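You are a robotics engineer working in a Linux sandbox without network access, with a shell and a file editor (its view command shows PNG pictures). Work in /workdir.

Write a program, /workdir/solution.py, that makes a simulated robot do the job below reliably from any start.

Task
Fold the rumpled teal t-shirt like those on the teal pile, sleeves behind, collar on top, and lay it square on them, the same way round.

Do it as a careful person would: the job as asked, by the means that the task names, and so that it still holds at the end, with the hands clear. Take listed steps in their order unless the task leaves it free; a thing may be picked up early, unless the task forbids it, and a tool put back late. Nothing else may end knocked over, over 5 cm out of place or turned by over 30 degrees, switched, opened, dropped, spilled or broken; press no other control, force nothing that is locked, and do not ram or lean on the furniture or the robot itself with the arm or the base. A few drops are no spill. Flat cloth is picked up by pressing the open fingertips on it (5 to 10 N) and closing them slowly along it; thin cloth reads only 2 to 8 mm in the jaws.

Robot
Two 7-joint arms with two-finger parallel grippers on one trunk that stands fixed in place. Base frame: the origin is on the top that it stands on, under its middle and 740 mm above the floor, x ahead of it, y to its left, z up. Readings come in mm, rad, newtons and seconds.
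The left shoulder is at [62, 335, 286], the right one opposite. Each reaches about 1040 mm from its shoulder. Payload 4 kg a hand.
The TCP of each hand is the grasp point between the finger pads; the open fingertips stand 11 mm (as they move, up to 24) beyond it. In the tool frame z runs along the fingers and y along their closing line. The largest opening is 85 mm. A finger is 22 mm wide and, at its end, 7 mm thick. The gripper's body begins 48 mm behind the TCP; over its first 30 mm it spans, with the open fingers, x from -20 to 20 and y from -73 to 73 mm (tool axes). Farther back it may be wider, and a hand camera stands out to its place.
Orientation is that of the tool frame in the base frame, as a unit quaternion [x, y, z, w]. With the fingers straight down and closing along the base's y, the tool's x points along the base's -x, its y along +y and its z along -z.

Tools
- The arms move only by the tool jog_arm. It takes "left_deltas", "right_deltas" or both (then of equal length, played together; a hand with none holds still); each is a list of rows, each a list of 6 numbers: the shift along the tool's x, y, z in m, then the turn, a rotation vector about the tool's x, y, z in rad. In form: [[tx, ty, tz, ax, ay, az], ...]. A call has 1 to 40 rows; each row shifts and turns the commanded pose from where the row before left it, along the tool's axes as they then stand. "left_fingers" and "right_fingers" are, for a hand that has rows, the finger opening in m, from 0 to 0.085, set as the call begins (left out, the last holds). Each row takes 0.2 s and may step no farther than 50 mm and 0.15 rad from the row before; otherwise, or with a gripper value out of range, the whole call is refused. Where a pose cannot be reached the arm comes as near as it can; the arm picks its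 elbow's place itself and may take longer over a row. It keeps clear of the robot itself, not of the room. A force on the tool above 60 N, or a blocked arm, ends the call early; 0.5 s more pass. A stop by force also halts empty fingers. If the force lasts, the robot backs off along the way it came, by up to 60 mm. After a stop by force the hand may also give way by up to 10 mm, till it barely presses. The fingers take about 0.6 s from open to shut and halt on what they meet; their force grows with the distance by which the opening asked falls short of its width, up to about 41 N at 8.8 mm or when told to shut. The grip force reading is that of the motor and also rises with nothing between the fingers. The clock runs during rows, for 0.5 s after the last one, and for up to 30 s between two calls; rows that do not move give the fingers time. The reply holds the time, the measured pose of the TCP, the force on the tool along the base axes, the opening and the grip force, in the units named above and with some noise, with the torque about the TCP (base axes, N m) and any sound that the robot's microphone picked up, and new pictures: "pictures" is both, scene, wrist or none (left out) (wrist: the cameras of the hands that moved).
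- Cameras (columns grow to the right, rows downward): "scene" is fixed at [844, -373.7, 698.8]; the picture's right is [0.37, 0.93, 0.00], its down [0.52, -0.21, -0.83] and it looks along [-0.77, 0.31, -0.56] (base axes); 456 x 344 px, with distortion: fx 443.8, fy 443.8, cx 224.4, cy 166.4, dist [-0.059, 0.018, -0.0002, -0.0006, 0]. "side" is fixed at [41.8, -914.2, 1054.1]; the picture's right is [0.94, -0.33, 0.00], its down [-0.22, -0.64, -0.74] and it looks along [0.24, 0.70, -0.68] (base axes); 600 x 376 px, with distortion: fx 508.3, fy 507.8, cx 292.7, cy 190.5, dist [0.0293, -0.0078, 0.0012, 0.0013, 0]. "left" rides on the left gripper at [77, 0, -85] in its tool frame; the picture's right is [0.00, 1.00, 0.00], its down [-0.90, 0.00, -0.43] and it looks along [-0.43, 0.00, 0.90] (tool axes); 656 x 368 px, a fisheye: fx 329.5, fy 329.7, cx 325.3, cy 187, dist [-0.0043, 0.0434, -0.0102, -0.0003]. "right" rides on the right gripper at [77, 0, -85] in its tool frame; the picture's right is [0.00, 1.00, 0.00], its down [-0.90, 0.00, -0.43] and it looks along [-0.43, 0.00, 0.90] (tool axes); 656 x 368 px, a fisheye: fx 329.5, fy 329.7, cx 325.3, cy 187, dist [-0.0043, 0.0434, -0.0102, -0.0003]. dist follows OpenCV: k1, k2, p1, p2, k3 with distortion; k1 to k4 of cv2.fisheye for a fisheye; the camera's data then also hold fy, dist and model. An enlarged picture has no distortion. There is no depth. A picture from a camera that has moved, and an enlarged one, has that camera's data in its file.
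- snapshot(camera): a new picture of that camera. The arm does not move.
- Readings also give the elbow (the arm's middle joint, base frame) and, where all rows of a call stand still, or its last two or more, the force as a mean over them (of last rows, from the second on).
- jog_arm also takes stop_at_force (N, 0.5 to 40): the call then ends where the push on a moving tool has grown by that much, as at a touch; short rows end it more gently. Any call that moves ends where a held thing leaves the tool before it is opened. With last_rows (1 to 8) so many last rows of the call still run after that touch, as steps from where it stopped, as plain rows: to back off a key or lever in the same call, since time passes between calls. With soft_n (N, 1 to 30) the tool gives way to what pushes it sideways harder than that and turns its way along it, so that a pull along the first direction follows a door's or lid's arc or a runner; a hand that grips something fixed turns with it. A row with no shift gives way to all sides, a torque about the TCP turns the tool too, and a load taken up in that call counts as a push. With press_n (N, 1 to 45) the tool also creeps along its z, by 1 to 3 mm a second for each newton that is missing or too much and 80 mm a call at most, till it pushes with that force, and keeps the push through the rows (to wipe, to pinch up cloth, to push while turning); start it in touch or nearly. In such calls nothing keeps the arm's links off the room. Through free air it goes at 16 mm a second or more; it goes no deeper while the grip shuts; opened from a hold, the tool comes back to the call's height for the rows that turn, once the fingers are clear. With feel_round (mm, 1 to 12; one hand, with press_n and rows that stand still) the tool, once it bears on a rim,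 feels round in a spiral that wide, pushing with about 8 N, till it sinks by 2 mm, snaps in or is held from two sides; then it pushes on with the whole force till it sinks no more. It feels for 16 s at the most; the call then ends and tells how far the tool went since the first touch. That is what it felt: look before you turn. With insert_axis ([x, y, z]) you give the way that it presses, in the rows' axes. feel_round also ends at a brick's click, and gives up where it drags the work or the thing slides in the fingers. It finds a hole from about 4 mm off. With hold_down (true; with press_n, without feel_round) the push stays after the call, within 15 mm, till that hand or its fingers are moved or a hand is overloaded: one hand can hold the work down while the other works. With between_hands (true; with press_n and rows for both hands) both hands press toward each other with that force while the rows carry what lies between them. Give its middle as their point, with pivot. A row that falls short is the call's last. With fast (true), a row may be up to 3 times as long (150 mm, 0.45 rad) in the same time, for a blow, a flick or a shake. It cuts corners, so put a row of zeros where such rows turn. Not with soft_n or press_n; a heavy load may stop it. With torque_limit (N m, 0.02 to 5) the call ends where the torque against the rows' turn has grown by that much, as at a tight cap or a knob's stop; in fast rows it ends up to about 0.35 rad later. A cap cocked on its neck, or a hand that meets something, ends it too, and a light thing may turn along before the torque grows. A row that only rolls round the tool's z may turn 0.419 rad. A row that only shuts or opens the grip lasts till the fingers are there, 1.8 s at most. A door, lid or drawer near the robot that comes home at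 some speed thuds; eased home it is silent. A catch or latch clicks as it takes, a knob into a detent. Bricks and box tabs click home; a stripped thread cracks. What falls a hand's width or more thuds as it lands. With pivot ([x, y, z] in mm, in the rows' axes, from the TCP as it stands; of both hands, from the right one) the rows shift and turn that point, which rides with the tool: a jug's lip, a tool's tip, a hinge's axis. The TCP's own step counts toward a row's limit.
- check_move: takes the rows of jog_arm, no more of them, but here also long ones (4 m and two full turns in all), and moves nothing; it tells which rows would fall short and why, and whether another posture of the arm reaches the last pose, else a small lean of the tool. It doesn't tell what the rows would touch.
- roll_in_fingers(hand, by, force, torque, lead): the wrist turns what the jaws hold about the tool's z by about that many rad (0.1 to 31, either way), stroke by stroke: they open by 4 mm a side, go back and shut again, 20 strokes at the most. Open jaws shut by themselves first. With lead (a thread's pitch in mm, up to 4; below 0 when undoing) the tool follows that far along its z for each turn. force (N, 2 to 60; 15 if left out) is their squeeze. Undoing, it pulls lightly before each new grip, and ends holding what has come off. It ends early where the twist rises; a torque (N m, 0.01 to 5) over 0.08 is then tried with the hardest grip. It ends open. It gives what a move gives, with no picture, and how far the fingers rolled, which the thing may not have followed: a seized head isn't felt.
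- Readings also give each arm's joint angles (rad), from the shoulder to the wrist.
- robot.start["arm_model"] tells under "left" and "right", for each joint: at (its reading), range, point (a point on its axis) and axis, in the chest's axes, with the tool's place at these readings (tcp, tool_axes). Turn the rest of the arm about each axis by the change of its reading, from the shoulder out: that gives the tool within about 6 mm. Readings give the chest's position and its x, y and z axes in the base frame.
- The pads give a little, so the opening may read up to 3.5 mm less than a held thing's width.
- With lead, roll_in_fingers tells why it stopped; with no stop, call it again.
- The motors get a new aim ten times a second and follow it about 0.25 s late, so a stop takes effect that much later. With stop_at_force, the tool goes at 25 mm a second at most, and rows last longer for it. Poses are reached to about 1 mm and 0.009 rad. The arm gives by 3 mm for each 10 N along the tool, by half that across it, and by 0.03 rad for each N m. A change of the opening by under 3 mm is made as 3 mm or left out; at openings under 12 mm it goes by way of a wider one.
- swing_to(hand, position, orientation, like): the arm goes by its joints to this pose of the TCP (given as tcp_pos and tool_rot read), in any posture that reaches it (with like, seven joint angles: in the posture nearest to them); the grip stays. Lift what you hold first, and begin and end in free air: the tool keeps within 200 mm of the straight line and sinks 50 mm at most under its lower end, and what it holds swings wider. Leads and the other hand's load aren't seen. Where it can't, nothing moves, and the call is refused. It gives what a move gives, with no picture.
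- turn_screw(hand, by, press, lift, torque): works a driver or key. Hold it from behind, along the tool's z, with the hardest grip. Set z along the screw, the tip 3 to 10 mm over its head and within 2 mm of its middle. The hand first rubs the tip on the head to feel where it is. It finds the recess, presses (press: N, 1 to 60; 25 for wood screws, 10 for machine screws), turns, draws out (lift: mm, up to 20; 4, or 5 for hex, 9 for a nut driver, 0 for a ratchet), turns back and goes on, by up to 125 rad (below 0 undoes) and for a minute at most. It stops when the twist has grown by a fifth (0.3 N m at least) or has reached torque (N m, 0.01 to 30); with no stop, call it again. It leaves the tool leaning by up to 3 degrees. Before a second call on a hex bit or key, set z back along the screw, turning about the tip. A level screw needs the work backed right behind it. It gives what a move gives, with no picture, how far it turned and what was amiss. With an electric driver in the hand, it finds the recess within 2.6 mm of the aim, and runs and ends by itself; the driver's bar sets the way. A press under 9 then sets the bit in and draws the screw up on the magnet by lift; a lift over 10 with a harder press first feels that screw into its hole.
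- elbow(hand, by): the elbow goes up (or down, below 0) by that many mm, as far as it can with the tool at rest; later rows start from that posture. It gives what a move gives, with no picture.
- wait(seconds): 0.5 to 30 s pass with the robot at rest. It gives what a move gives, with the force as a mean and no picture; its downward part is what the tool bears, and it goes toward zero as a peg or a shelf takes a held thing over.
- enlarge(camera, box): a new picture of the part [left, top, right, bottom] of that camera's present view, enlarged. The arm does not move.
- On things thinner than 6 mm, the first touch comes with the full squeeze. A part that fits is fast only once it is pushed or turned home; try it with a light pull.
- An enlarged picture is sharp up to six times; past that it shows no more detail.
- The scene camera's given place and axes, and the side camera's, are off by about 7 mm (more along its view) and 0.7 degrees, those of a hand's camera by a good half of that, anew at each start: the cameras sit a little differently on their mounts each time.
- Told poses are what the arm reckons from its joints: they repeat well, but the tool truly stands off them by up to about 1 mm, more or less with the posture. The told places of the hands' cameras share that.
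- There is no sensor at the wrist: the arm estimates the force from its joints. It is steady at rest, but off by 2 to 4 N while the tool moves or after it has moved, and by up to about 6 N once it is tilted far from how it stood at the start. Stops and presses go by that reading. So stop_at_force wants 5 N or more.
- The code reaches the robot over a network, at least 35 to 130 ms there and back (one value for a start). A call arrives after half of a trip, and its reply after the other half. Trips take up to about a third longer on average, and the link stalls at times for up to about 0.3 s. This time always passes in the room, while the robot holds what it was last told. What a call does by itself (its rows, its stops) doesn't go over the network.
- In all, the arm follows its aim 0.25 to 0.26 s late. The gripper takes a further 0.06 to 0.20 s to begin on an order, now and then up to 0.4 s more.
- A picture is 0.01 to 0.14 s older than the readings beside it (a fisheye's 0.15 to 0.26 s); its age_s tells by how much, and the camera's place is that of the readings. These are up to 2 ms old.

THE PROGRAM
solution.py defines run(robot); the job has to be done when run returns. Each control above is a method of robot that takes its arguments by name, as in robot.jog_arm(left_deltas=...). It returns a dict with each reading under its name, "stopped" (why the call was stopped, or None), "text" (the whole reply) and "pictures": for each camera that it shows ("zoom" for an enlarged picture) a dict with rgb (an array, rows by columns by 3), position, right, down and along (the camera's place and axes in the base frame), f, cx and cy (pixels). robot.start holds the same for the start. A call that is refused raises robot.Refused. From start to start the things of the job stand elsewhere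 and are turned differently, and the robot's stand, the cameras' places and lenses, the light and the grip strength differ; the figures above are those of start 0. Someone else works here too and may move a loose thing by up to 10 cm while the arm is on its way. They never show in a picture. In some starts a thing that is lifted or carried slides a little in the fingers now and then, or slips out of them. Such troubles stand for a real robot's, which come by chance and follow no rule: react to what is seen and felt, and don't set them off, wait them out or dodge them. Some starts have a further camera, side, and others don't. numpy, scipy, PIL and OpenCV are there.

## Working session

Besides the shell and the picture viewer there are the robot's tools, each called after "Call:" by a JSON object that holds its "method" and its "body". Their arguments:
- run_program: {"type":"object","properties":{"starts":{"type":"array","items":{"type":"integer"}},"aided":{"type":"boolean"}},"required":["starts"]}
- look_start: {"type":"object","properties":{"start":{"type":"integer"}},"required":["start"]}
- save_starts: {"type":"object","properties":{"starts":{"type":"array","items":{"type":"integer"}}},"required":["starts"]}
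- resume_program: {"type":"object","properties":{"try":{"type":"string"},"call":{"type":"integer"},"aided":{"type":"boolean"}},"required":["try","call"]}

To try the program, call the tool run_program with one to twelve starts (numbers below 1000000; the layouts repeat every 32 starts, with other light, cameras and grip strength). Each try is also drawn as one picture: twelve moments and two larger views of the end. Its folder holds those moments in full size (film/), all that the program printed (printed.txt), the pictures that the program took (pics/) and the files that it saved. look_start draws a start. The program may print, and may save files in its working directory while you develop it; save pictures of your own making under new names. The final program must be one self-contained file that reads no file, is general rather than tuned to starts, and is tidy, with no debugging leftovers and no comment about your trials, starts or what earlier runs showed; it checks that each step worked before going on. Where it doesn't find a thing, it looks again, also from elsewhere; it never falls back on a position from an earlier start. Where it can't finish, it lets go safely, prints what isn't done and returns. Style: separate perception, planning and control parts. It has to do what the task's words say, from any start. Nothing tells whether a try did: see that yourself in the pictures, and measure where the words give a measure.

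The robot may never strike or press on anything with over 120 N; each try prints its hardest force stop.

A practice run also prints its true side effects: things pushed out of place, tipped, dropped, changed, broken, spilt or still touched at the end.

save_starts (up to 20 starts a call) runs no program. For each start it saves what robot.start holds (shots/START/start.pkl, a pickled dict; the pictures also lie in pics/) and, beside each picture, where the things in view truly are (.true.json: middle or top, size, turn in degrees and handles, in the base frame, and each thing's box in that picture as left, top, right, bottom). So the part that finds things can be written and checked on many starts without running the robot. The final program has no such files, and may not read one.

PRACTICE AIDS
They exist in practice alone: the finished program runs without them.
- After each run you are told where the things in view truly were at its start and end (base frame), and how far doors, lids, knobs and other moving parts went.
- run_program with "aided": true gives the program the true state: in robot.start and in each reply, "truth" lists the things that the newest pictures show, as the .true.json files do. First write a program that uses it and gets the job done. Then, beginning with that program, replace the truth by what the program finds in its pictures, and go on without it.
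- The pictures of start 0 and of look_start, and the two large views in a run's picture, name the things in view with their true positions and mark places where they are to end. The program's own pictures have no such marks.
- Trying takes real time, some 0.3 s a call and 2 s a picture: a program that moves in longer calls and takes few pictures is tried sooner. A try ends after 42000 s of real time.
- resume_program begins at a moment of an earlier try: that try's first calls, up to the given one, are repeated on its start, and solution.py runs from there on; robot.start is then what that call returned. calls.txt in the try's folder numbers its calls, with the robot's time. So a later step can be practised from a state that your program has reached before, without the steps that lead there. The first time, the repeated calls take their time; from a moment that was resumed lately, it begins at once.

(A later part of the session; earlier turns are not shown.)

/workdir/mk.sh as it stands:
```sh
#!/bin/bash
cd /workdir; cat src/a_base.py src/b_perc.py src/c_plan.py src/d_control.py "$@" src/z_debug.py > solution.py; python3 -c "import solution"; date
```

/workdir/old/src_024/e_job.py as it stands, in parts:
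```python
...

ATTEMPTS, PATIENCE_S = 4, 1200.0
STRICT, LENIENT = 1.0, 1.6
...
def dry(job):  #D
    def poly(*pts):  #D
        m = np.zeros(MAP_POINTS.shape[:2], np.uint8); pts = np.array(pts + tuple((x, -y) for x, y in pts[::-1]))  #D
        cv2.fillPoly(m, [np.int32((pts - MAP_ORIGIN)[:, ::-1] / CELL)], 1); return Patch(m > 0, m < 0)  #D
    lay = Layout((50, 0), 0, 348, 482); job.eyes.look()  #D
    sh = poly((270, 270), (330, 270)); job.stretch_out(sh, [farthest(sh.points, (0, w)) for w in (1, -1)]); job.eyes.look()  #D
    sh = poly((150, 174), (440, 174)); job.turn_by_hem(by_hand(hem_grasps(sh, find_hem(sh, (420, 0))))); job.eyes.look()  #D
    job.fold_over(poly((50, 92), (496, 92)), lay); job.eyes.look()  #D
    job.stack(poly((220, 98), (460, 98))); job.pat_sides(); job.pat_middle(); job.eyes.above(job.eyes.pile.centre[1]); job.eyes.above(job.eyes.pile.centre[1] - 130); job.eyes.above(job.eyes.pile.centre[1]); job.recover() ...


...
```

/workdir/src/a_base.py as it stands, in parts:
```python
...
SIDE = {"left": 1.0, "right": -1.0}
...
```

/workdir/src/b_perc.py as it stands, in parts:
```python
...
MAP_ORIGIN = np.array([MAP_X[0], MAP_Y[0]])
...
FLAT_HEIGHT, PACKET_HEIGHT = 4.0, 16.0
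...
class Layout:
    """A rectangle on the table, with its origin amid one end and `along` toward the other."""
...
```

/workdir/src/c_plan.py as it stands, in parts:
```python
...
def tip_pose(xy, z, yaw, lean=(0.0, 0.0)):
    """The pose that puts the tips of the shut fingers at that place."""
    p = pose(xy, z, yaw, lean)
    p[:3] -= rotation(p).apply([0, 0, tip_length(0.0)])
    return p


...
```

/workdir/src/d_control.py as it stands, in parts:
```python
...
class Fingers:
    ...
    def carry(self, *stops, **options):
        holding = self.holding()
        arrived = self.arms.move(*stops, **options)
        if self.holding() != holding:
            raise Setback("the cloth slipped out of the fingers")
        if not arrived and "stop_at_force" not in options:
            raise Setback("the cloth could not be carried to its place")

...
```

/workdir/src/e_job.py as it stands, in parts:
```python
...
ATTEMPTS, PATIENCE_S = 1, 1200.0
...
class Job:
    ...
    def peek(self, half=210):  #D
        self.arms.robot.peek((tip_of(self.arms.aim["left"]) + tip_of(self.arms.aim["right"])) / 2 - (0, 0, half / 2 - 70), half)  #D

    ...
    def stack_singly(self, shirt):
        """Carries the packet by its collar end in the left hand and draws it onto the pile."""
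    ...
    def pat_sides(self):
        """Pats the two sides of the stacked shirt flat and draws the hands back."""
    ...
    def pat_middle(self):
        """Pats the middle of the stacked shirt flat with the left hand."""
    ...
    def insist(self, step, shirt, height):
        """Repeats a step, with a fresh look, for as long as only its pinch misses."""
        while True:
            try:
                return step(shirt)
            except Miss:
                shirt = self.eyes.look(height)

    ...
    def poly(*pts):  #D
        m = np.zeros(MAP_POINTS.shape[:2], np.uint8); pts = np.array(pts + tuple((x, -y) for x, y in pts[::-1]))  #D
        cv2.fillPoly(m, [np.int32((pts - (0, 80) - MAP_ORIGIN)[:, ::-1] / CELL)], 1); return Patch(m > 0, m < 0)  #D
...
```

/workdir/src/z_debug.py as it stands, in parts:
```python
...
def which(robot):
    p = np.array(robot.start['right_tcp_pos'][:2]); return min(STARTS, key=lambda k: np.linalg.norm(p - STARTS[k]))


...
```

```bash
cd /workdir && cat src/d_control.py
```

```text
# ------------------------------------------------------------------ control

QUICK = dict(fast=True, step=90.0)
PINCH_FORCE = 7.0
EMPTY_JAWS, ONE_HALF, BOTH_HALVES = 0.3, 1.8, 5.6


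class Arms:
    """Moves both hands through poses given in the base frame."""

    def __init__(self, robot, reach):
        self.robot, self.reach = robot, reach
        self.state = dict(robot.start)
        self.aim = {h: self.measured(h) for h in HANDS}
        self.opening = {h: self.width(h) for h in HANDS}

    def measured(self, hand):
        position = np.array(self.state[hand + "_tcp_pos"], float)
        turn = Rot.from_quat(self.state[hand + "_tool_rot"])
        along = turn.apply([0, 0, 1])
        lean = unit(along[:2]) * np.degrees(np.arccos(np.clip(-along[2], -1, 1)))
        upright = Rot.from_rotvec([lean[1], -lean[0], 0.0], degrees=True).inv() * turn
        return self.reach.unwound(hand, pose(position, position[2], heading(upright.apply([1, 0, 0])), lean))[0]

    def width(self, hand):
        return self.state[hand + "_grip_width"]

    def poses(self, hands=HANDS):
        return {h: self.aim[h] for h in hands}

    def span(self):
        """The middle between both hands' fingertips, and their distance."""
        left, right = (tip_of(self.aim[h])[:2] for h in HANDS)
        return (left + right) / 2, np.linalg.norm(left - right)

    def move(self, *stops, step=48.0, fingers=None, settle=0, **options):
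        """Goes through the stops, each a dict of poses by hand, all hands in step; tells whether it arrived."""
        turn = 0.3 if options.get("fast") else 0.135
        paths = {h: [self.aim[h]] for h in HANDS if any(h in stop for stop in stops)}
        for stop in stops:
            legs = {h: (path[-1], self.reach.eased(h, stop[h]) if h in stop else path[-1]) for h, path in paths.items()}
            rows = 1
            for a, b in legs.values():
                angle = np.radians(np.linalg.norm((b - a)[3:])) * 1.05
                rows = max(rows, int(np.ceil(max(np.linalg.norm((b - a)[:3]) / step, angle / turn))))
            while any(self._widest_turn(a, b, rows) > turn * 1.08 for a, b in legs.values()):
                rows += 1
            for h, (a, b) in legs.items():
                paths[h] += list(np.linspace(a, b, rows + 1)[1:])
        return self._play({h: path[1:] + path[-1:] * settle for h, path in paths.items()}, fingers, options)

    def stay(self, hands, fingers, rows=1, **options):
        return self._play({h: [self.aim[h]] * rows for h in hands}, fingers, options)

    @staticmethod
    def _widest_turn(a, b, rows):
        turns = [rotation(p) for p in np.linspace(a, b, rows + 1)]
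        return max((p.inv() * q).magnitude() for p, q in zip(turns, turns[1:]))

    def _play(self, paths, fingers, options):
        if DRY: paths = {h: [shifted(p, z=max(0, 135 * np.clip((520 - p[1]) / 250, 0, 1) - p[2])) for p in path] for h, path in paths.items()}; options = {k: v for k, v in options.items() if k == 'fast'}  #D
        for first in range(0, max(map(len, paths.values()), default=0), 40):
            call = dict(options)
            for hand, path in paths.items():
                call[hand + "_deltas"] = [self._row(hand, p) for p in path[first:first + 40]]
                if fingers is not None:
                    call[hand + "_fingers"], self.opening[hand] = fingers / 1000.0, fingers
            self.state.update(self.robot.jog_arm(**call))
            if not all([self._arrived(hand, "press_n" in options) for hand in paths]):
                return False
        return True

    def _row(self, hand, p):
        back, shift = rotation(self.aim[hand]).inv(), p[:3] - self.aim[hand][:3]
        self.aim[hand] = p
        return np.r_[back.apply(shift) / 1000.0, (back * rotation(p)).as_rotvec()].tolist()

    def _arrived(self, hand, pressing):
        now, stopped = self.measured(hand), self.state["stopped"]
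        off = np.linalg.norm(now[:3] - self.aim[hand][:3])
        askew = (rotation(now).inv() * rotation(self.aim[hand])).magnitude()
        if pressing or stopped or off > 8.0 or askew > 0.06 or f"{hand} hand out of reach" in self.state["text"]:
            self.aim[hand] = now
        return not stopped and (pressing or off < 15.0)

    def swing(self, hand, p, roll=0.0):
        """Takes the arm to the pose with its elbow up, or turned outward by a roll below 0."""
        p = self.reach.eased(hand, p)
        plain = np.radians([roll - SIDE[hand] * self.reach.bearing(hand, p), 12, roll, 86, 0, 80, 0]).tolist()
        try:
            self.state.update(self.robot.swing_to(hand=hand, position=p[:3].tolist(), like=plain,
                                                  orientation=rotation(p).as_quat().tolist()))
        except self.robot.Refused:
            log('REFUSED swing')  #D
            self.move({hand: p})
        self.aim[hand] = self.measured(hand)

    def get_ready(self, swing=False):
        """Brings both arms forward with their elbows up."""
        ready = {h: pose((440, SIDE[h] * 200), 320, 0) for h in HANDS}
        swing = swing or not self.move(ready, **QUICK)
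        for hand in HANDS:
            if swing or abs(np.degrees(self.state[hand + "_joint angles"][2])) > 22:
                self.swing(hand, ready[hand])


class Eyes:
    """Takes pictures with the hand cameras and keeps what is known of the table."""

    def __init__(self, robot, arms):
        self.robot, self.arms = robot, arms
        self.mount = {h: np.zeros(6) for h in HANDS}
        self.edge = self.pile = None

    def pictures_from(self, poses):
        if not self.arms.move(poses, fingers=85, settle=2, **QUICK):
            for hand, p in poses.items():
                self.arms.swing(hand, p)
        return [remounted(self.robot.snapshot(camera=h)["pictures"][h], self.mount[h]) for h in poses]

    def survey(self):
        """Learns how the cameras sit, where the table ends and where the pile lies."""
        for hand in sorted(HANDS, key=lambda h: -SIDE[h] * self.arms.aim[h][1]):
            self.arms.swing(hand, parked(hand))
        rounds = [{"left": over_pile(600), "right": pose((330, -150), 300, 120)},
                  {"left": pose((280, 560), 330, 100, (0, 10)), "right": pose((300, -130), 450, -80, (0, -10))},
                  {"left": pose((330, 250), 300, -120), "right": pose((330, -250), 280, 0)},
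                  {h: lookout(h) for h in HANDS}]
        views = [view for poses in rounds for view in zip(poses, self.pictures_from(poses))]
        if find_table_edge([picture for _, picture in views[-2:]]) is None:
            views += zip(HANDS, self.pictures_from({h: shifted(lookout(h), (110, 0), -60) for h in HANDS}))
        self.edge = find_table_edge([picture for _, picture in views[-2:]])
        if self.edge is None:
            raise Setback("the table's edge was not found")
        self.mount = calibrate(views, self.edge)
        self.edge = find_table_edge([remounted(picture, self.mount[h]) for h, picture in views[-2:]]) or self.edge
        self.pile = self.view_pile()
        log('edge', self.edge, 'mount', {h: (m * [1, 1, 1, 1000, 1000, 1000]).round(1).tolist() for h, m in self.mount.items()})  #D

    def above(self, y):
        return self.pictures_from({"left": over_pile(y)})[0]

    def view_pile(self):
        """The pile as it now is, seen from above and from aside."""
        for y in (600 if self.pile is None else self.pile.centre[1], 450, 760):
            rough = find_pile(self.above(y))
            if rough is not None:
                aside, above = (self.above(rough.centre[1] - shift) for shift in (130, 0))
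                height = print_height((aside, above), rough.centre)
                patch = find_pile(above, height) or rough
                pile = Pile(patch, height, crease_area(above, patch, height))
                if self.pile is None: log('pile (array([%.1f, %.1f])' % tuple(pile.centre), pile, height)  #D
                return pile
        raise Setback("the teal pile was not found")

    def look(self, height=FLAT_HEIGHT):
        """The shirt on the table beside the pile."""
        zone = MAP_Y < self.pile.centre[1] - self.pile.width / 2 - 25
        for y in (150, 450):
            patches = find_patches(self.pictures_from({h: lookout(h, y) for h in HANDS}), height, zone)
            if patches:
                return patches[0]
        raise Setback("it is not to be seen on the table")


class Fingers:
    """Pinches, carries and lets go of cloth, minding what the jaws read."""

    def __init__(self, arms):
        self.arms, self.misses = arms, 0

    def holding(self):
        return [h for h in HANDS if self.arms.opening[h] == 0 and self.arms.width(h) > EMPTY_JAWS]

    def pinch(self, grasps, prefer=None, swivel=90):
        arms = self.arms
        opening = max(grasp.opening for grasp in grasps.values()) + 10 * self.misses
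        self._press_on({h: arms.reach.stance(h, grasp._replace(opening=opening), (prefer or {}).get(h, arms.aim[h][3]),
                                             swivel) for h, grasp in grasps.items()}, opening)
        arms.stay(grasps, 0, press_n=PINCH_FORCE)
        self._confirm(grasps, EMPTY_JAWS)

    def pinch_edges(self, shirt, inside, outward, yaw, bite, thickness, least):
        """Pinches all plies at the edge outward of a point: the inner pad stays put, the outer one sweeps the table."""
        arms, bite = self.arms, bite + 5 * self.misses
        spots = {h: edge_point(shirt, inside, out) - bite * out for h, out in outward.items()}

        def astride(opening):
            return {h: astride_pose(spots[h], -out, yaw, opening, thickness + self.misses) for h, out in outward.items()}

        self._press_on(astride(bite + 10), bite + 10)
        for opening in (*range(bite - 6, 27, -16), 22):
            arms.move(astride(opening), fingers=opening, settle=1, press_n=PINCH_FORCE)
        arms.move(astride(12), fingers=0, settle=2, press_n=PINCH_FORCE)
        self._confirm(outward, least)

    def pinch_sides(self, shirt, middle, angle, *grip):
        self.pinch_edges(shirt, middle, {h: SIDE[h] * perp(towards(angle)) for h in HANDS}, angle, *grip)

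    def pinch_top(self, hand, spot, height):
        """Feels down to cloth that lies at about that height and pinches its top."""
        arms = self.arms
        arms.move({hand: pose(spot, height + 160, 0)}, {hand: pose(spot, height + 60, 0)}, fingers=50)
        arms.move({hand: pose(spot, height - 30, 0)}, step=10, stop_at_force=6.0)
        arms.stay([hand], 50, 3, press_n=PINCH_FORCE)
        arms.stay([hand], 0, press_n=PINCH_FORCE)
        self._confirm([hand], EMPTY_JAWS)

    def _press_on(self, down, opening):
        arms = self.arms
        log('pinch', down)  #D
        if not (all(arms.reach.allows(h, p) for h, p in down.items())
                and arms.move(raised(down, 90), fingers=opening, **QUICK)
                and arms.move(raised(down, 20), raised(down, 5))):
            raise Setback("the cloth lies out of reach")
        arms.stay(down, opening, 3, press_n=PINCH_FORCE)

    def _confirm(self, hands, least):
        if DRY or all(self.arms.width(h) > least for h in hands):
            self.misses = 0
            return
        self.let_go(hands)
        self.misses = (self.misses + 1) % 3
        log('MISS', self.misses)  #D
        raise (Miss if self.misses else Setback)("the cloth could not be pinched")

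    def carry(self, *stops, **options):
        holding = self.holding()
        arrived = self.arms.move(*stops, **options)
        if self.holding() != holding:
            raise Setback("the cloth slipped out of the fingers")
        if not arrived and "stop_at_force" not in options:
            raise Setback("the cloth could not be carried to its place")

    def let_go(self, hands, opening=45, slide=None, rise=100):
        """Opens, slides out from under the cloth by a shift for each hand, and rises."""
        arms = self.arms
        arms.stay(hands, opening)
        clear = {h: shifted(p, slide[h], slide[h][2]) if slide else p for h, p in arms.poses(hands).items()}
        arms.move(clear, raised(clear, rise))
```

```bash
cd /workdir && cat src/e_job.py src/z_debug.py
```

```text
# ---------------------------------------------------------------------- job

ATTEMPTS, PATIENCE_S = 1, 1200.0
STRICT, LENIENT = 1.0, 1.6
PILE_LEANS = (30, 60)
PAT_HEIGHTS = (68, 23, 17, 17, 68)


class Job:
    """Spreads the shirt face down, folds its sides in and its top over, and stacks it."""

    def __init__(self, robot):
        self.reach = Reach(robot.start)
        self.arms = Arms(robot, self.reach)
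        self.eyes, self.fingers = Eyes(robot, self.arms), Fingers(self.arms)

    def peek(self, half=210):  #D
        self.arms.robot.peek((tip_of(self.arms.aim["left"]) + tip_of(self.arms.aim["right"])) / 2 - (0, 0, half / 2 - 70), half)  #D

    # ---- spreading

    def draw_out(self, shirt):
        """Takes a heap by one tip and trails it."""
        hands = ("left",) if shirt.centre[1] > 200 else ("right",)
        for grasp, hand in itertools.product(heap_grasps(shirt, self.eyes.edge), hands):
            if self.reach.allows(hand, self.reach.stance(hand, grasp, 0, 90)):
                self.arms.move({OTHER[hand]: lookout(OTHER[hand], 560)}, **QUICK)
                self.fingers.pinch({hand: grasp})
                return self.trail(hand)
        raise Setback("the shirt lies out of reach")

    def trail(self, hand):
        """Hangs the shirt from one hand and lays it in a line, so that its farthest end trails."""
        def stop(y, z, yaw=60):
            return {hand: pose((300, -SIDE[hand] * y), z, -SIDE[hand] * yaw)}

        self.fingers.carry(raised(self.arms.poses([hand]), 120), stop(100, 500), stop(290, 640),
                           fast=True, step=70, settle=2)
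        self.fingers.carry(stop(260, 540), stop(-270, 45, 30), fast=True, step=60)
        self.fingers.let_go([hand])

    def stretch_out(self, shirt, ends, aside=0.0):
        """Lifts the shirt by two tips, draws them taut and drags it down onto the table."""
        arms, carry, edge = self.arms, self.fingers.carry, self.eyes.edge
        self.fingers.pinch(by_hand([edge_grasp(end, outward_at(shirt, end)) for end in ends]))
        span = max(arms.span()[1] - 10, 200.0)
        carry(raised(arms.poses(), 80), abreast((380, 0), 440, span, 30), settle=1, fast=True, step=70)
        carry(abreast((380, 0), 440, 570, 30), stop_at_force=6.0)
        span = arms.span()[1] - 20
        y = aside * np.clip(270 - span / 2, 0, 90)
        log('span', span + 20)  #D
        way = ((edge + 45, 420), (edge + 40, 270), (160, 175))
        carry(*[abreast((x, y), z, span, 30) for x, z in way], abreast((185, y), 55, span - 50, 30))
        self.fingers.let_go(HANDS)

    def lift_by_hem(self, grasps):
        """Hangs the shirt from both hem corners, square in front of the robot; returns their span."""
        left, right = (grasps[h].spot for h in HANDS)
        middle, span, turn = (left + right) / 2, np.linalg.norm(left - right) + 14, wrap(heading(left - right) - 90)
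        log('hem span', span, 'turn', turn)  #D
        self.fingers.pinch(grasps, prefer={h: turn - SIDE[h] * 90 for h in HANDS}, swivel=30)
        self.fingers.carry(raised(self.arms.poses(), 40),
                           *[abreast(middle + t * ((400, 0) - middle), 100 + 420 * t, span, 90, turn * (1 - t))
                             for t in (0.25, 0.5, 0.75, 1)], settle=1)
        return span

    def lay_by_hem(self, grasps):
        """Draws the hanging shirt over the table's edge, hem first; on a shallow table the hem is turned up."""
        span, edge = self.lift_by_hem(grasps), self.eyes.edge
        way, slide = [(edge + 60, 476, 0), (edge + 50, 266, 0), (edge - 130, 176, 0)], (-35, 0, 0)
        if laid_length(edge) == SHIRT_LENGTH:
            way += [(174, 67, -15), (90, 16, -30)]
        else:
            taut, last = edge + (-35, -20)[np.random.default_rng().integers(2)], (80, 100)[np.random.default_rng().integers(2)]
            log('TURNUP', taut, last)  #D
            rise, slide = np.sqrt(taut ** 2 - (edge - 75) ** 2), (40, 0, 25)
            way += [(75, rise, -30), (58, 70, -35), (62, 40, -40), (last, 18, -48)]
        self.fingers.carry(*[{h: tip_pose((x, SIDE[h] * span / 2 - 45 * (edge > 460)), z, -SIDE[h] * 90, (lean, 0)) for h in HANDS}
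                             for x, z, lean in way])
        self.peek()  #D
        self.fingers.let_go(HANDS, 28, dict.fromkeys(HANDS, slide))

    def turn_by_hem(self, grasps):
        """Lays the shirt crosswise, half way to facing the other way."""
        span, x = self.lift_by_hem(grasps), self.eyes.edge - 184
        self.fingers.carry(*[abreast((380, -130 * t), 500, span, 90, -90 * t) for t in (0.25, 0.5, 0.75, 1)],
                           *[abreast((x, y), z, span, 90, -90) for y, z in ((-90, 290), (90, 90), (150, 34))])
        self.fingers.let_go(HANDS, 28, {h: (0, 25, 0) for h in HANDS})

    def spread(self, shirt, slack):
        """Works until the shirt lies open, face down and hem toward the robot; returns it and its layout."""
        edge, state, face_up = self.eyes.edge, "heap", True
        hem_places = {"stretched": (edge - 60, 0), "restretched": (edge - 150, 60), "turned": (edge - 184, 160)}
        for _ in range(14):
            on_table = shirt.points[shirt.points[:, 0] < edge - 15]
            hem = find_hem(shirt, hem_places[state]) if state in hem_places else None
            log('STATE', state, 'area', shirt.area, 'misfit %.1f' % fit_pattern(shirt, edge)[1], fit_pattern(shirt, edge)[0], 'hem', hem, 'print', shirt.printed.sum() * 4)  #D
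            if state == "laid":
                layout, misfit = fit_pattern(shirt, edge)
                face_up = not shirt.shows_print()
                if face_up and misfit < 3.2 * slack:
                    return shirt, layout
            try:
                self.arms.get_ready()
                if hem is not None:
                    grasps = hem_grasps(shirt, hem)
                    left, right = grasps[::-1] if face_up else grasps
                    if unit(left.spot - right.spot)[1] > -0.4:
                        self.lay_by_hem({"left": left, "right": right})
                        state = "laid"
                    else:
                        self.turn_by_hem(by_hand(grasps))
                        state, face_up = "turned", False
                elif state in ("drawn", "laid"):
                    self.stretch_out(shirt, [farthest(on_table, (0, way)) for way in (1, -1)])
                    state = "stretched"
                elif state == "stretched":
                    trailing = farthest(on_table, (1, 0))
                    end = max((farthest(on_table, (-0.5, way)) for way in (1, -1)),
                              key=lambda tip: np.linalg.norm(tip - trailing))
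                    self.stretch_out(shirt, [trailing, end], np.sign(end[1] - trailing[1]))
                    state = "restretched"
                else:
                    self.draw_out(shirt)
                    state, face_up = "drawn", True
            except Miss:
                pass
            except Setback as setback:
                log('SETBACK', setback)  #D
                self.recover()
                state = "heap"
            shirt = self.eyes.look()
        raise Setback("the shirt could not be spread")

    def recover(self):
        """Lays whatever is still held in the middle of the table and brings the arms back."""
        arms, holding = self.arms, self.fingers.holding()[:1]
        free = [h for h in HANDS if h not in holding]
        self.fingers.let_go(free)
        for hand in sorted(free, key=lambda h: -SIDE[h] * arms.aim[h][1]):
            arms.swing(hand, lookout(hand, 560))
        for hand in holding:
            arms.move(raised(arms.poses([hand]), max(350 - arms.aim[hand][2], 0)))
            arms.swing(hand, pose((320, 0), 420, 0))
            try:
                self.trail(hand)
            except Setback:
                self.fingers.let_go([hand])
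        arms.get_ready()

    def clear_pile(self):
        """Takes the shirt back to the table if it lies on the pile."""
        eyes = self.eyes
        for _ in range(3):
            top = eyes.view_pile()
            log('CLEAR', top, top.height)  #D
            if top.height < eyes.pile.height + 6 and top.patch.area < 1.15 * eyes.pile.patch.area:
                eyes.pile = top
                return
            self.arms.move({"right": lookout("right", 560)}, **QUICK)
            try:
                self.fingers.pinch_top("left", top.patch.centre - 50 * top.along, top.height)
                self.trail("left")
            except Setback:
                self.recover()

    # ---- folding

    def fold_side(self, hand, shirt, layout):
        """Folds that hand's side over the back; returns the shirt as it then lies."""
        arms, side = self.arms, SIDE[hand]
        out, crease = side * layout.across, self.eyes.pile.width / 2 - 13
        for _ in range(4):
            edges = flap_edges(shirt, layout, hand, crease, self.eyes.edge)
            log('FLAP', hand, edges)  #D
            if not edges:
                return shirt
            arms.get_ready()
            arms.move({hand: pose((420, side * 250), 300, 0), OTHER[hand]: pose((220, 0), 280, 0)}, **QUICK)
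            try:
                self.fingers.pinch({h: edge_grasp(edge, out, 24) for h, edge in edges.items()},
                                   prefer=dict.fromkeys(HANDS, 0), swivel=15)
                paths = {}
                for h, edge in edges.items():
                    start, radius = arms.aim[h], (edge - layout.origin) @ out - crease - 24
                    end = self.reach.placed(h, edge - (2 * radius + 16) * out, 16, start[3])
                    paths[h] = arc(start, end, 0.7 * radius)
                self.fingers.carry(*[dict(zip(paths, stop)) for stop in zip(*paths.values())])
                self.fingers.let_go(edges, 28, dict.fromkeys(edges, (*(-25 * out), 2)))
            except Miss:
                pass
            arms.move({hand: pose((400, side * 200), 300, 0), OTHER[hand]: pose((200, -side * 60), 300, 0)}, **QUICK)
            shirt = self.eyes.look()
        raise Setback("a side could not be folded in")

    def fold_over(self, shirt, layout):
        """Takes the strip by both sides below the shoulders and turns its upper half over onto the lower one."""
        arms, strip = self.arms, strip_axis(shirt, layout)
        brink = strip.run_to(self.eyes.edge - 14)
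        held = min(strip.length - 62, brink - strip.width / 2 * abs(strip.across[0]))
        radius = held - strip.length + max(strip.length / 2, self.eyes.pile.length) + 2
        log('STRIP', shirt.box(), 'fill', shirt.fill(), 'held', held, 'radius', radius, strip)  #D
        arms.get_ready()
        self.fingers.pinch_sides(shirt, strip.place(0, held), strip.angle, 34, 4.0, ONE_HALF)
        span = arms.span()[1] + 6

        def stop(a):
            return self.reach.flanking(strip.place(0, brink + radius * np.cos(a)), 22 + 0.8 * radius * np.sin(a),
                                       span, strip.angle, (52, 52), np.degrees(a) + 20 * np.sin(a))

        self.fingers.carry(raised(arms.poses(), 15), *map(stop, np.radians(np.arange(0, 181, 20))), step=40)
        self.fingers.let_go(HANDS, 28, {h: (*(45 * SIDE[h] * strip.across), 14) for h in HANDS})
        arms.get_ready(swing=True)

    # ---- stacking

    def stack(self, shirt):
        """Carries the packet by both sides near its collar and draws it onto the pile."""
        arms, carry, packet, pile = self.arms, self.fingers.carry, shirt.box(), self.eyes.pile
        arms.get_ready()
        self.fingers.pinch_sides(shirt, packet.place(0, packet.length - 175), packet.angle, 44, 8.0, BOTH_HALVES)
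        middle, span = arms.span()
        goal = pile.place(*packet.local(middle) + (-3, 1 + (pile.length - packet.length) / 2))

        def stop(place, over, angle=pile.angle - 1.5, spread=0):
            return self.reach.flanking(np.asarray(place), pile.height + over, span + spread, angle, PILE_LEANS)

        lane = self.eyes.edge - 100
        carry(raised(arms.poses(), 25), stop(middle + (20, 0), 100 - pile.height, packet.angle),
              stop((lane, middle[1]), 203), step=35)
        carry(stop((lane, goal[1] - 80), 203), stop(goal + 135 * pile.along, 203), step=35, settle=2)
        way = ((125, 158), (75, 108), (38, 58), (22, 31))
        carry(*[stop(goal + ahead * pile.along, over) for ahead, over in way], stop(goal, 24, spread=6), step=25)
        self.fingers.let_go(HANDS, 27, {h: (*(45 * SIDE[h] * pile.across), 14) for h in HANDS}, rise=50)

    def stack_singly(self, shirt):
        """Carries the packet by its collar end in the left hand and draws it onto the pile."""
        arms, carry, packet, pile = self.arms, self.fingers.carry, shirt.box(), self.eyes.pile
        bite, tilt, final, end = {0: (48, 0, 35, -1), 3: (36, 0, 35, -1), 4: (48, 80, 35, -1), 5: (68, 80, 35, -1), 6: (48, 60, 35, -1), 11: (68, 60, 35, -1), 2: (48, 0, 40, 1), 9: (68, 0, 40, 1), 8: (58, 30, 30, -1)}[VARIANT]
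        log('SINGLE', bite, tilt, final, end)  #D
        pile = Layout((240, -130), 0, 209, 228); pile.height = -7
        arms.get_ready()
        arms.move({"right": lookout("right", 560)}, **QUICK)
        arms.swing("left", pose(packet.centre, 200, packet.angle - 90), -25)
        self.fingers.pinch_edges(shirt, packet.centre, {"left": end * packet.along}, packet.angle - 90, bite, 7.0, ONE_HALF)
        held = tip_of(arms.aim["left"])[:2]
        goal = pile.place(*packet.local(held) + (0, (pile.length - packet.length) / 2))

        def stop(place, over, lean=0, angle=pile.angle):
            return {"left": self.reach.placed("left", place, pile.height + over, angle - 90, -end * lean * towards(angle))}

        carry(raised(arms.poses(["left"]), 25), stop(held - (20 * end, 0), 100 - pile.height, 10 + tilt / 3, packet.angle),
              stop(held + (130 + 1.2 * tilt, 0), 225, tilt), step=35, settle=2)
        arms.robot.peek(tip_of(arms.aim["left"]) - (0, 0, 90), 190)  #D
        carry(stop((580, 50), 225, tilt), stop((620, -80), 225, tilt), stop(goal - 150 * end * pile.along, 225, min(tilt, 50)), step=35, settle=2)
        way = ((138, 172, 0.3), (80, 115, 0.6), (38, 58, 0.9), (22, 31, 1), (0, 24, 1))
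        carry(*[stop(goal - end * ahead * pile.along, over, min(tilt, 50) * (1 - t) + t * final) for ahead, over, t in way], step=25)
        self.fingers.let_go(["left"], 27, {"left": (*(50 * end * pile.along), 14)}, rise=60)
        arms.get_ready(swing=True)

    def pat_test(self, shirt):
        box = shirt.box(); self.arms.get_ready(); self.arms.move({"right": lookout("right", 560)}, **QUICK)
        def stop(across, along, over): return {"left": tip_pose(box.place(across, along), over - 13, box.angle)}
        self.arms.move(stop(0, 180, 90), fingers=50, **QUICK)
        self.arms.move(*[stop(c, a, over) for c, a in ((0, 150), (0, 110), (0, 70), (0, 40), (45, 40), (-45, 40)) for over in PAT_HEIGHTS], step=25)

    def pat_sides(self):
        """Pats the two sides of the stacked shirt flat and draws the hands back."""
        arms, pile = self.arms, self.eyes.pile

        def stop(along, over, span=pile.width - 60):
            return self.reach.flanking(pile.place(0, along), pile.height + over, span, pile.angle, PILE_LEANS, 90)

        arms.move(stop(150, 90, pile.width), fingers=70)
        log('PAT0'); arms.robot.snapshot(camera='left')  #D
        arms.move(*[stop(along, over) for along in (150, 115, 80) for over in PAT_HEIGHTS], step=25)
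        log('PAT1'); arms.robot.snapshot(camera='left')  #D
        arms.move({"left": shifted(arms.aim["left"], z=60),
                   "right": self.reach.placed("right", pile.centre + (60, -220), pile.height + 140, 45, (0, 55))})
        arms.move({"right": self.reach.placed("right", (400, 0), 300, 0, (0, 30))}, **QUICK)
        arms.swing("right", parked("right"))
        arms.swing("left", over_pile(pile.centre[1]))

    def pat_middle(self):
        """Pats the middle of the stacked shirt flat with the left hand."""
        pile = self.eyes.pile

        def stop(along, over):
            return {"left": tip_pose(pile.place(0, along), pile.height + over - 6, pile.angle)}

        self.arms.move(stop(180, 90), fingers=60, **QUICK)
        self.arms.move(*[stop(along, over) for along in (180, 145, 110, 75) for over in PAT_HEIGHTS], step=25)

    # ---- the whole job

    def insist(self, step, shirt, height):
        """Repeats a step, with a fresh look, for as long as only its pinch misses."""
        while True:
            try:
                return step(shirt)
            except Miss:
                shirt = self.eyes.look(height)

    def fold_and_stack(self, slack):
        eyes = self.eyes
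        shirt, layout = self.spread(eyes.look(), slack)
        shirt = self.fold_side("left", shirt, layout)
        shirt = self.fold_side("right", shirt, recentred(shirt, layout, "right"))
        check_strip(shirt, eyes.pile, slack)
        self.insist(lambda strip: self.fold_over(strip, layout), shirt, FLAT_HEIGHT)
        eyes.pile = eyes.view_pile()
        shirt = eyes.look(PACKET_HEIGHT)
        log('PACKET', shirt.box(), 'fill', shirt.fill(), 'held', shirt.emblem() is not None and shirt.box().local(shirt.emblem()))  #D
        check_packet(shirt, eyes.pile, slack)
        if eyes.edge > 460:
            for step in (self.stack_singly, self.pat_test):
                self.insist(step, shirt, PACKET_HEIGHT)
                shirt = eyes.look(PACKET_HEIGHT)
                log('PACKET', shirt.box(), 'fill', shirt.fill())
            return
        else:
            self.insist(self.stack, shirt, PACKET_HEIGHT)
            self.pat_sides()
        self.pat_middle()
        top = eyes.view_pile()
        log('FINAL', top, 'fill', top.patch.fill(), 'off', top.centre - eyes.pile.centre)  #D
        check_stacked(top, eyes.pile, slack)

    def work(self):
        """Starts afresh after a setback; the last attempt is judged less strictly."""
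        self.eyes.survey()
        for attempt in range(ATTEMPTS):
            last = attempt == ATTEMPTS - 1 or self.arms.state["time_s"] > PATIENCE_S
            try:
                if attempt:
                    self.recover()
                    self.clear_pile()
                return self.fold_and_stack(LENIENT if last else STRICT)
            except Setback as setback:
                log('SETBACK', setback)  #D
                if last:
                    raise


def dry(job):  #D
    def poly(*pts):  #D
        m = np.zeros(MAP_POINTS.shape[:2], np.uint8); pts = np.array(pts + tuple((x, -y) for x, y in pts[::-1]))  #D
        cv2.fillPoly(m, [np.int32((pts - (0, 80) - MAP_ORIGIN)[:, ::-1] / CELL)], 1); return Patch(m > 0, m < 0)  #D
    lay = Layout((50, -80), 0, 348, 482); job.eyes.look()  #D
    sh = poly((270, 270), (330, 270)); job.stretch_out(sh, [farthest(sh.points, (0, w)) for w in (1, -1)]); job.eyes.look()  #D
    sh = poly((150, 174), (440, 174)); job.lay_by_hem(by_hand(hem_grasps(sh, find_hem(sh, (420, 0))))); job.eyes.look()  #D
    sh = poly((50, 92), (496, 92)); job.fold_over(sh, lay); job.eyes.look(); job.stack_singly(poly((220, 98), (460, 98)))  #D
    job.stack(poly((220, 98), (460, 98))); job.pat_sides(); job.pat_middle(); job.eyes.above(job.eyes.pile.centre[1]); job.eyes.above(job.eyes.pile.centre[1] - 130); job.eyes.above(job.eyes.pile.centre[1]); job.recover(); job.arms.move({'right': lookout('right', 560)}, **QUICK); job.fingers.pinch_top('left', job.eyes.pile.centre - (50, 0), 78); job.trail('left')  #D


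DRY = False  #D
def run(robot):
    global VARIANT; VARIANT = which(robot)  #D
    job = Job(robot)
    if RESUME: return resumed(job)  #D
    try:
        job.work()
    except Setback as setback:
        job.recover()
        print(f"Not done: the teal t-shirt does not lie neatly folded on its pile ({setback}).")
STARTS = {0:(474,-412),1:(470,-531),2:(356,-117),3:(367,-278),4:(453,-301),5:(482,-361),6:(498,-439),7:(431,-159),8:(461,-289),9:(438,-140),10:(404,-484),11:(445,-312)}
def which(robot):
    p = np.array(robot.start['right_tcp_pos'][:2]); return min(STARTS, key=lambda k: np.linalg.norm(p - STARTS[k]))


# ---- development wrapper
import time as _time, pickle as _pickle
_T0 = _time.time()
np.set_printoptions(precision=1, suppress=True, linewidth=200)
def log(*a):
    with open('log.txt', 'a') as f: f.write('[%4.0f] ' % (_time.time() - _T0) + ' '.join(str(x) for x in a) + '\n')
class _Spy:
    def __init__(s, r):
        s._r = r; s.start = r.start; s.Refused = r.Refused; s.n = 0; s.truth = None; s._truth(r.start)
        if 'arm_model' not in s.start or 'left_tcp_pos' not in s.start:
            s.start = dict(s.wait(seconds=0.5)); s.start['arm_model'] = {h: {'point': [0, [62.5, SIDE[h] * 334.8, 0]]} for h in HANDS}
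    def _truth(s, rep):
        for t in rep.get('truth') or []:
            if t['name'] == 'teal t-shirt':
                s.truth = t; I = lambda v: np.array(v).astype(int).tolist()
                log('      TRUE', I(t['own_corners']), 'neck', I(t['neck']), 'open', t['lies_open'], 'top', t['top_z'], {k: v for k, v in t.items() if k not in ('name', 'centre', 'corners', 'own_corners', 'neck', 'lies_open', 'top_z')} or '')
    cam = None
    def peek(s, at, half=210):
        if s.cam is None: s.cam = s._r.snapshot(camera='scene')['pictures']['scene']; s.n += 1
        p = s.cam; o = np.array(at) - p['position']; z = o @ p['along']; u = p['cx'] + p['f'] * (o @ p['right']) / z; v = p['cy'] + p['f'] * (o @ p['down']) / z; r = half * p['f'] / z
        H, W = p['rgb'].shape[:2]; box = [int(np.clip(a, 0, b)) for a, b in zip((u - r, v - .85 * r, u + r, v + .85 * r), (W, H, W, H))]
        if box[2] - box[0] > 30 and box[3] - box[1] > 30:
            rep = s._r.enlarge(camera='scene', box=box); s.n += 1; s._truth(rep)
            cv2.imwrite('peek%03d.jpg' % s.n, rep['pictures']['zoom']['rgb'][..., ::-1])
    def __getattr__(s, name):
        f = getattr(s._r, name)
        def call(**kw):
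            rep = f(**kw); s.n += 1
            I = lambda v: np.round(v).astype(int).tolist()
            hs = [h for h in HANDS if h + '_tcp_pos' in rep and (h + '_deltas' in kw or name != 'jog_arm')]
            if hs: log(f'  #{s.n} {name} t={rep["time_s"]:.1f}', *[f"| {h[0]} {I(rep[h+'_tcp_pos'])} F{I(rep[h+'_ft_force'])} w{rep[h+'_grip_width']} q{I(np.degrees(rep[h+'_joint angles']))} e{I(rep[h+'_elbow'])}".replace(', ', ',') for h in hs], rep['stopped'] or '')
            for l in rep['text'].split('\n'):
                if hs and not l.startswith(('time_s', 'left_', 'right_', 'chest', 'left joints', 'right joints', 'stops so far', 'hardest press', 'stopped in')): log('      NOTE', l)
            if rep.get('pictures'):
                _pickle.dump(dict(pictures=rep['pictures'], truth=rep.get('truth')), open('c%03d.pkl' % s.n, 'wb')); 
                if not (name == 'snapshot' and s.lastname == 'snapshot'): s._truth(rep)
            s.lastname = name
            return rep
        return call
    lastname = ''
_run = run
def run(robot):
    _run(_Spy(robot))

RESUME = False
```

```bash
cd /workdir && cp -r src old/src_027 && python3 - <<'E'
import re
s=open('src/e_job.py').read()
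s=s.replace("ATTEMPTS, PATIENCE_S = 1, 1200.0","ATTEMPTS, PATIENCE_S = 4, 1200.0")
a=s.index("            taut, last = edge"); b=s.index("        self.fingers.carry(*[{h: tip_pose((x, SIDE[h]")
s=s[:a]+"            way, slide = way + [(80, 135, -30), (62, 70, -35), (64, 40, -40), (84, 18, -48)], (40, 0, 25)\n"+s[b:]
s=s.replace(" - 45 * (edge > 460)","")
a=s.index("    def stack_singly"); b=s.index("    def pat_sides")
s=s[:a]+s[b:]
a=s.index("        if eyes.edge > 460:"); b=s.index("        self.pat_middle()\n        top")
s=s[:a]+"        self.insist(self.stack, shirt, PACKET_HEIGHT)\n        self.pat_sides()\n"+s[b:]
s=s.replace("    global VARIANT; VARIANT = which(robot)  #D\n","")
s=s.replace(" job.stack_singly(poly((220, 98), (460, 98)))","").replace("(pts - (0, 80) - MAP_ORIGIN)","(pts - MAP_ORIGIN)").replace("Layout((50, -80), 0, 348, 482)","Layout((50, 0), 0, 348, 482)")
s=s.replace("        self.peek()  #D\n","")
open('src/e_job.py','w').write(s)
z=open('src/z_debug.py').read()
z=z[z.index("\n\n# ---- development"):]
open('src/z_debug.py','w').write(z)
E
diff old/src_024/e_job.py src/e_job.py; diff old/src_024/c_plan.py src/c_plan.py; diff old/src_024/b_perc.py src/b_perc.py; cat st.sh lg.sh; ls runs | tail -15
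```

```text
68c68
<         """Draws the hanging shirt over the table's edge, hem first."""
---
>         """Draws the hanging shirt over the table's edge, hem first; on a shallow table the hem is turned up."""
70,72c70,77
<         way = ((edge + 60, 500, 0), (edge + 50, 290, 0), (edge - 130, 200, 0), (180, 90, -15), (102, 37, -30))
<         self.fingers.carry(*[abreast((x, 0), z, span, 90, lean=(lean, 0)) for x, z, lean in way])
<         self.fingers.let_go(HANDS, 28, {h: (-35, 0, 0) for h in HANDS})
---
>         way, slide = [(edge + 60, 476, 0), (edge + 50, 266, 0), (edge - 130, 176, 0)], (-35, 0, 0)
>         if laid_length(edge) == SHIRT_LENGTH:
>             way += [(174, 67, -15), (90, 16, -30)]
>         else:
>             way, slide = way + [(80, 135, -30), (62, 70, -35), (64, 40, -40), (84, 18, -48)], (40, 0, 25)
>         self.fingers.carry(*[{h: tip_pose((x, SIDE[h] * span / 2), z, -SIDE[h] * 90, (lean, 0)) for h in HANDS}
>                              for x, z, lean in way])
>         self.fingers.let_go(HANDS, 28, dict.fromkeys(HANDS, slide))
192c197
<         radius = held - strip.length / 2 + 2
---
>         radius = held - strip.length + max(strip.length / 2, self.eyes.pile.length) + 2
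304,305c309,310
<     sh = poly((150, 174), (440, 174)); job.turn_by_hem(by_hand(hem_grasps(sh, find_hem(sh, (420, 0))))); job.eyes.look()  #D
<     job.fold_over(poly((50, 92), (496, 92)), lay); job.eyes.look()  #D
---
>     sh = poly((150, 174), (440, 174)); job.lay_by_hem(by_hand(hem_grasps(sh, find_hem(sh, (420, 0))))); job.eyes.look()  #D
>     sh = poly((50, 92), (496, 92)); job.fold_over(sh, lay); job.eyes.look();  #D
237c237
<     length = np.clip(layout.length + 2 - layout.local(hem)[1], SHIRT_LENGTH - 30, SHIRT_LENGTH + 4)
---
>     length = min(layout.length + 2 - np.clip(layout.local(hem)[1], -15, 15), SHIRT_LENGTH + 4)
235a236,240
> def laid_length(table_edge):
>     """The length that the open shirt is laid to: with its hem turned up if the table is much too shallow."""
>     return table_edge if table_edge < SHIRT_LENGTH - 25 else SHIRT_LENGTH
> 
> 
240c245
<     marks = np.vstack([half, half * [-1, 1]])
---
>     marks, length = np.vstack([half, half * [-1, 1]]), laid_length(table_edge)
243c248
<         return Layout(x[:2] - 0.52 * SHIRT_LENGTH * towards(x[2]), x[2], HEM_WIDTH + x[3], SHIRT_LENGTH + x[4])
---
>         return Layout(x[:2] - 0.52 * length * towards(x[2]), x[2], HEM_WIDTH + x[3], length + x[4])
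247c252
<         spots = shape.place(marks[:, 0] * shape.width / HEM_WIDTH, marks[:, 1] * shape.length / SHIRT_LENGTH)
---
>         spots = shape.place(marks[:, 0] * shape.width / HEM_WIDTH, np.maximum(marks[:, 1] + shape.length - SHIRT_LENGTH, 0))
#!/bin/bash
# st.sh RUN : one-line story of each try
for d in $(ls -d runs/$1_start* | sort -t t -k3 -n); do echo -n "${d#runs/*_start}: "; grep -E "STATE|SETBACK| span|MISS|STRIP|PACKET|FINAL|FLAP|FLAW|beyond|CLEAR|REFUSED" $d/log.txt | sed -E 's/^\[ *[0-9]*\] //; s/STATE laid area ([0-9]+)[0-9]{3}\.0 misfit ([0-9.]+) <o \[ *([-0-9]+).* ang ([-0-9.]+) w ([0-9]+) len ([0-9]+).* print ([0-9]+)/LAID(a\1 m\2 x\3 \4° \5x\6 p\7)/; s/STATE ([a-zA-Z]{2})[a-z]* area.*/\1/; s/hem span ([0-9]+).* turn (-?[0-9]+).*/h\1,\2/; s/span ([0-9]+).*/s\1/; s/SETBACK (.*)/X[\1]/; s/FLAP.*\{\}//; s/FLAP (.).*/F\1/; s/(STRIP|PACKET|FINAL) <.* ang ([-0-9.]+) w ([0-9]+) len ([0-9]+)> fill 0(\...)[0-9]*/\1(\2° \3x\4 \5)/; s/ collar.*//; s/ held.*//' | tr '\n' ' ' | tr -s ' '; echo; done
#!/bin/bash
# lg.sh RUNDIR first last : compact log
grep -v TRUE runs/$1/log.txt | awk -v a=$2 -v b=${3:-9999} '{ if (match($0,/#[0-9]+ /)) n=substr($0,RSTART+1,RLENGTH-2)+0; if (n>=a && n<=b) print }' | sed 's/ jog_arm//; s/^\[ *[0-9]*\] *//' | cut -c1-250
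026_start8
026_start82
026_start9
027_start0
027_start11
027_start114
027_start146
027_start178
027_start18
027_start3
027_start4
027_start5
027_start50
027_start6
027_start82
```

```bash
cd /workdir && ./mk.sh src/e_job.py && cp -r src old/src_028
```

```text
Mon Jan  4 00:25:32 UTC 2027
```

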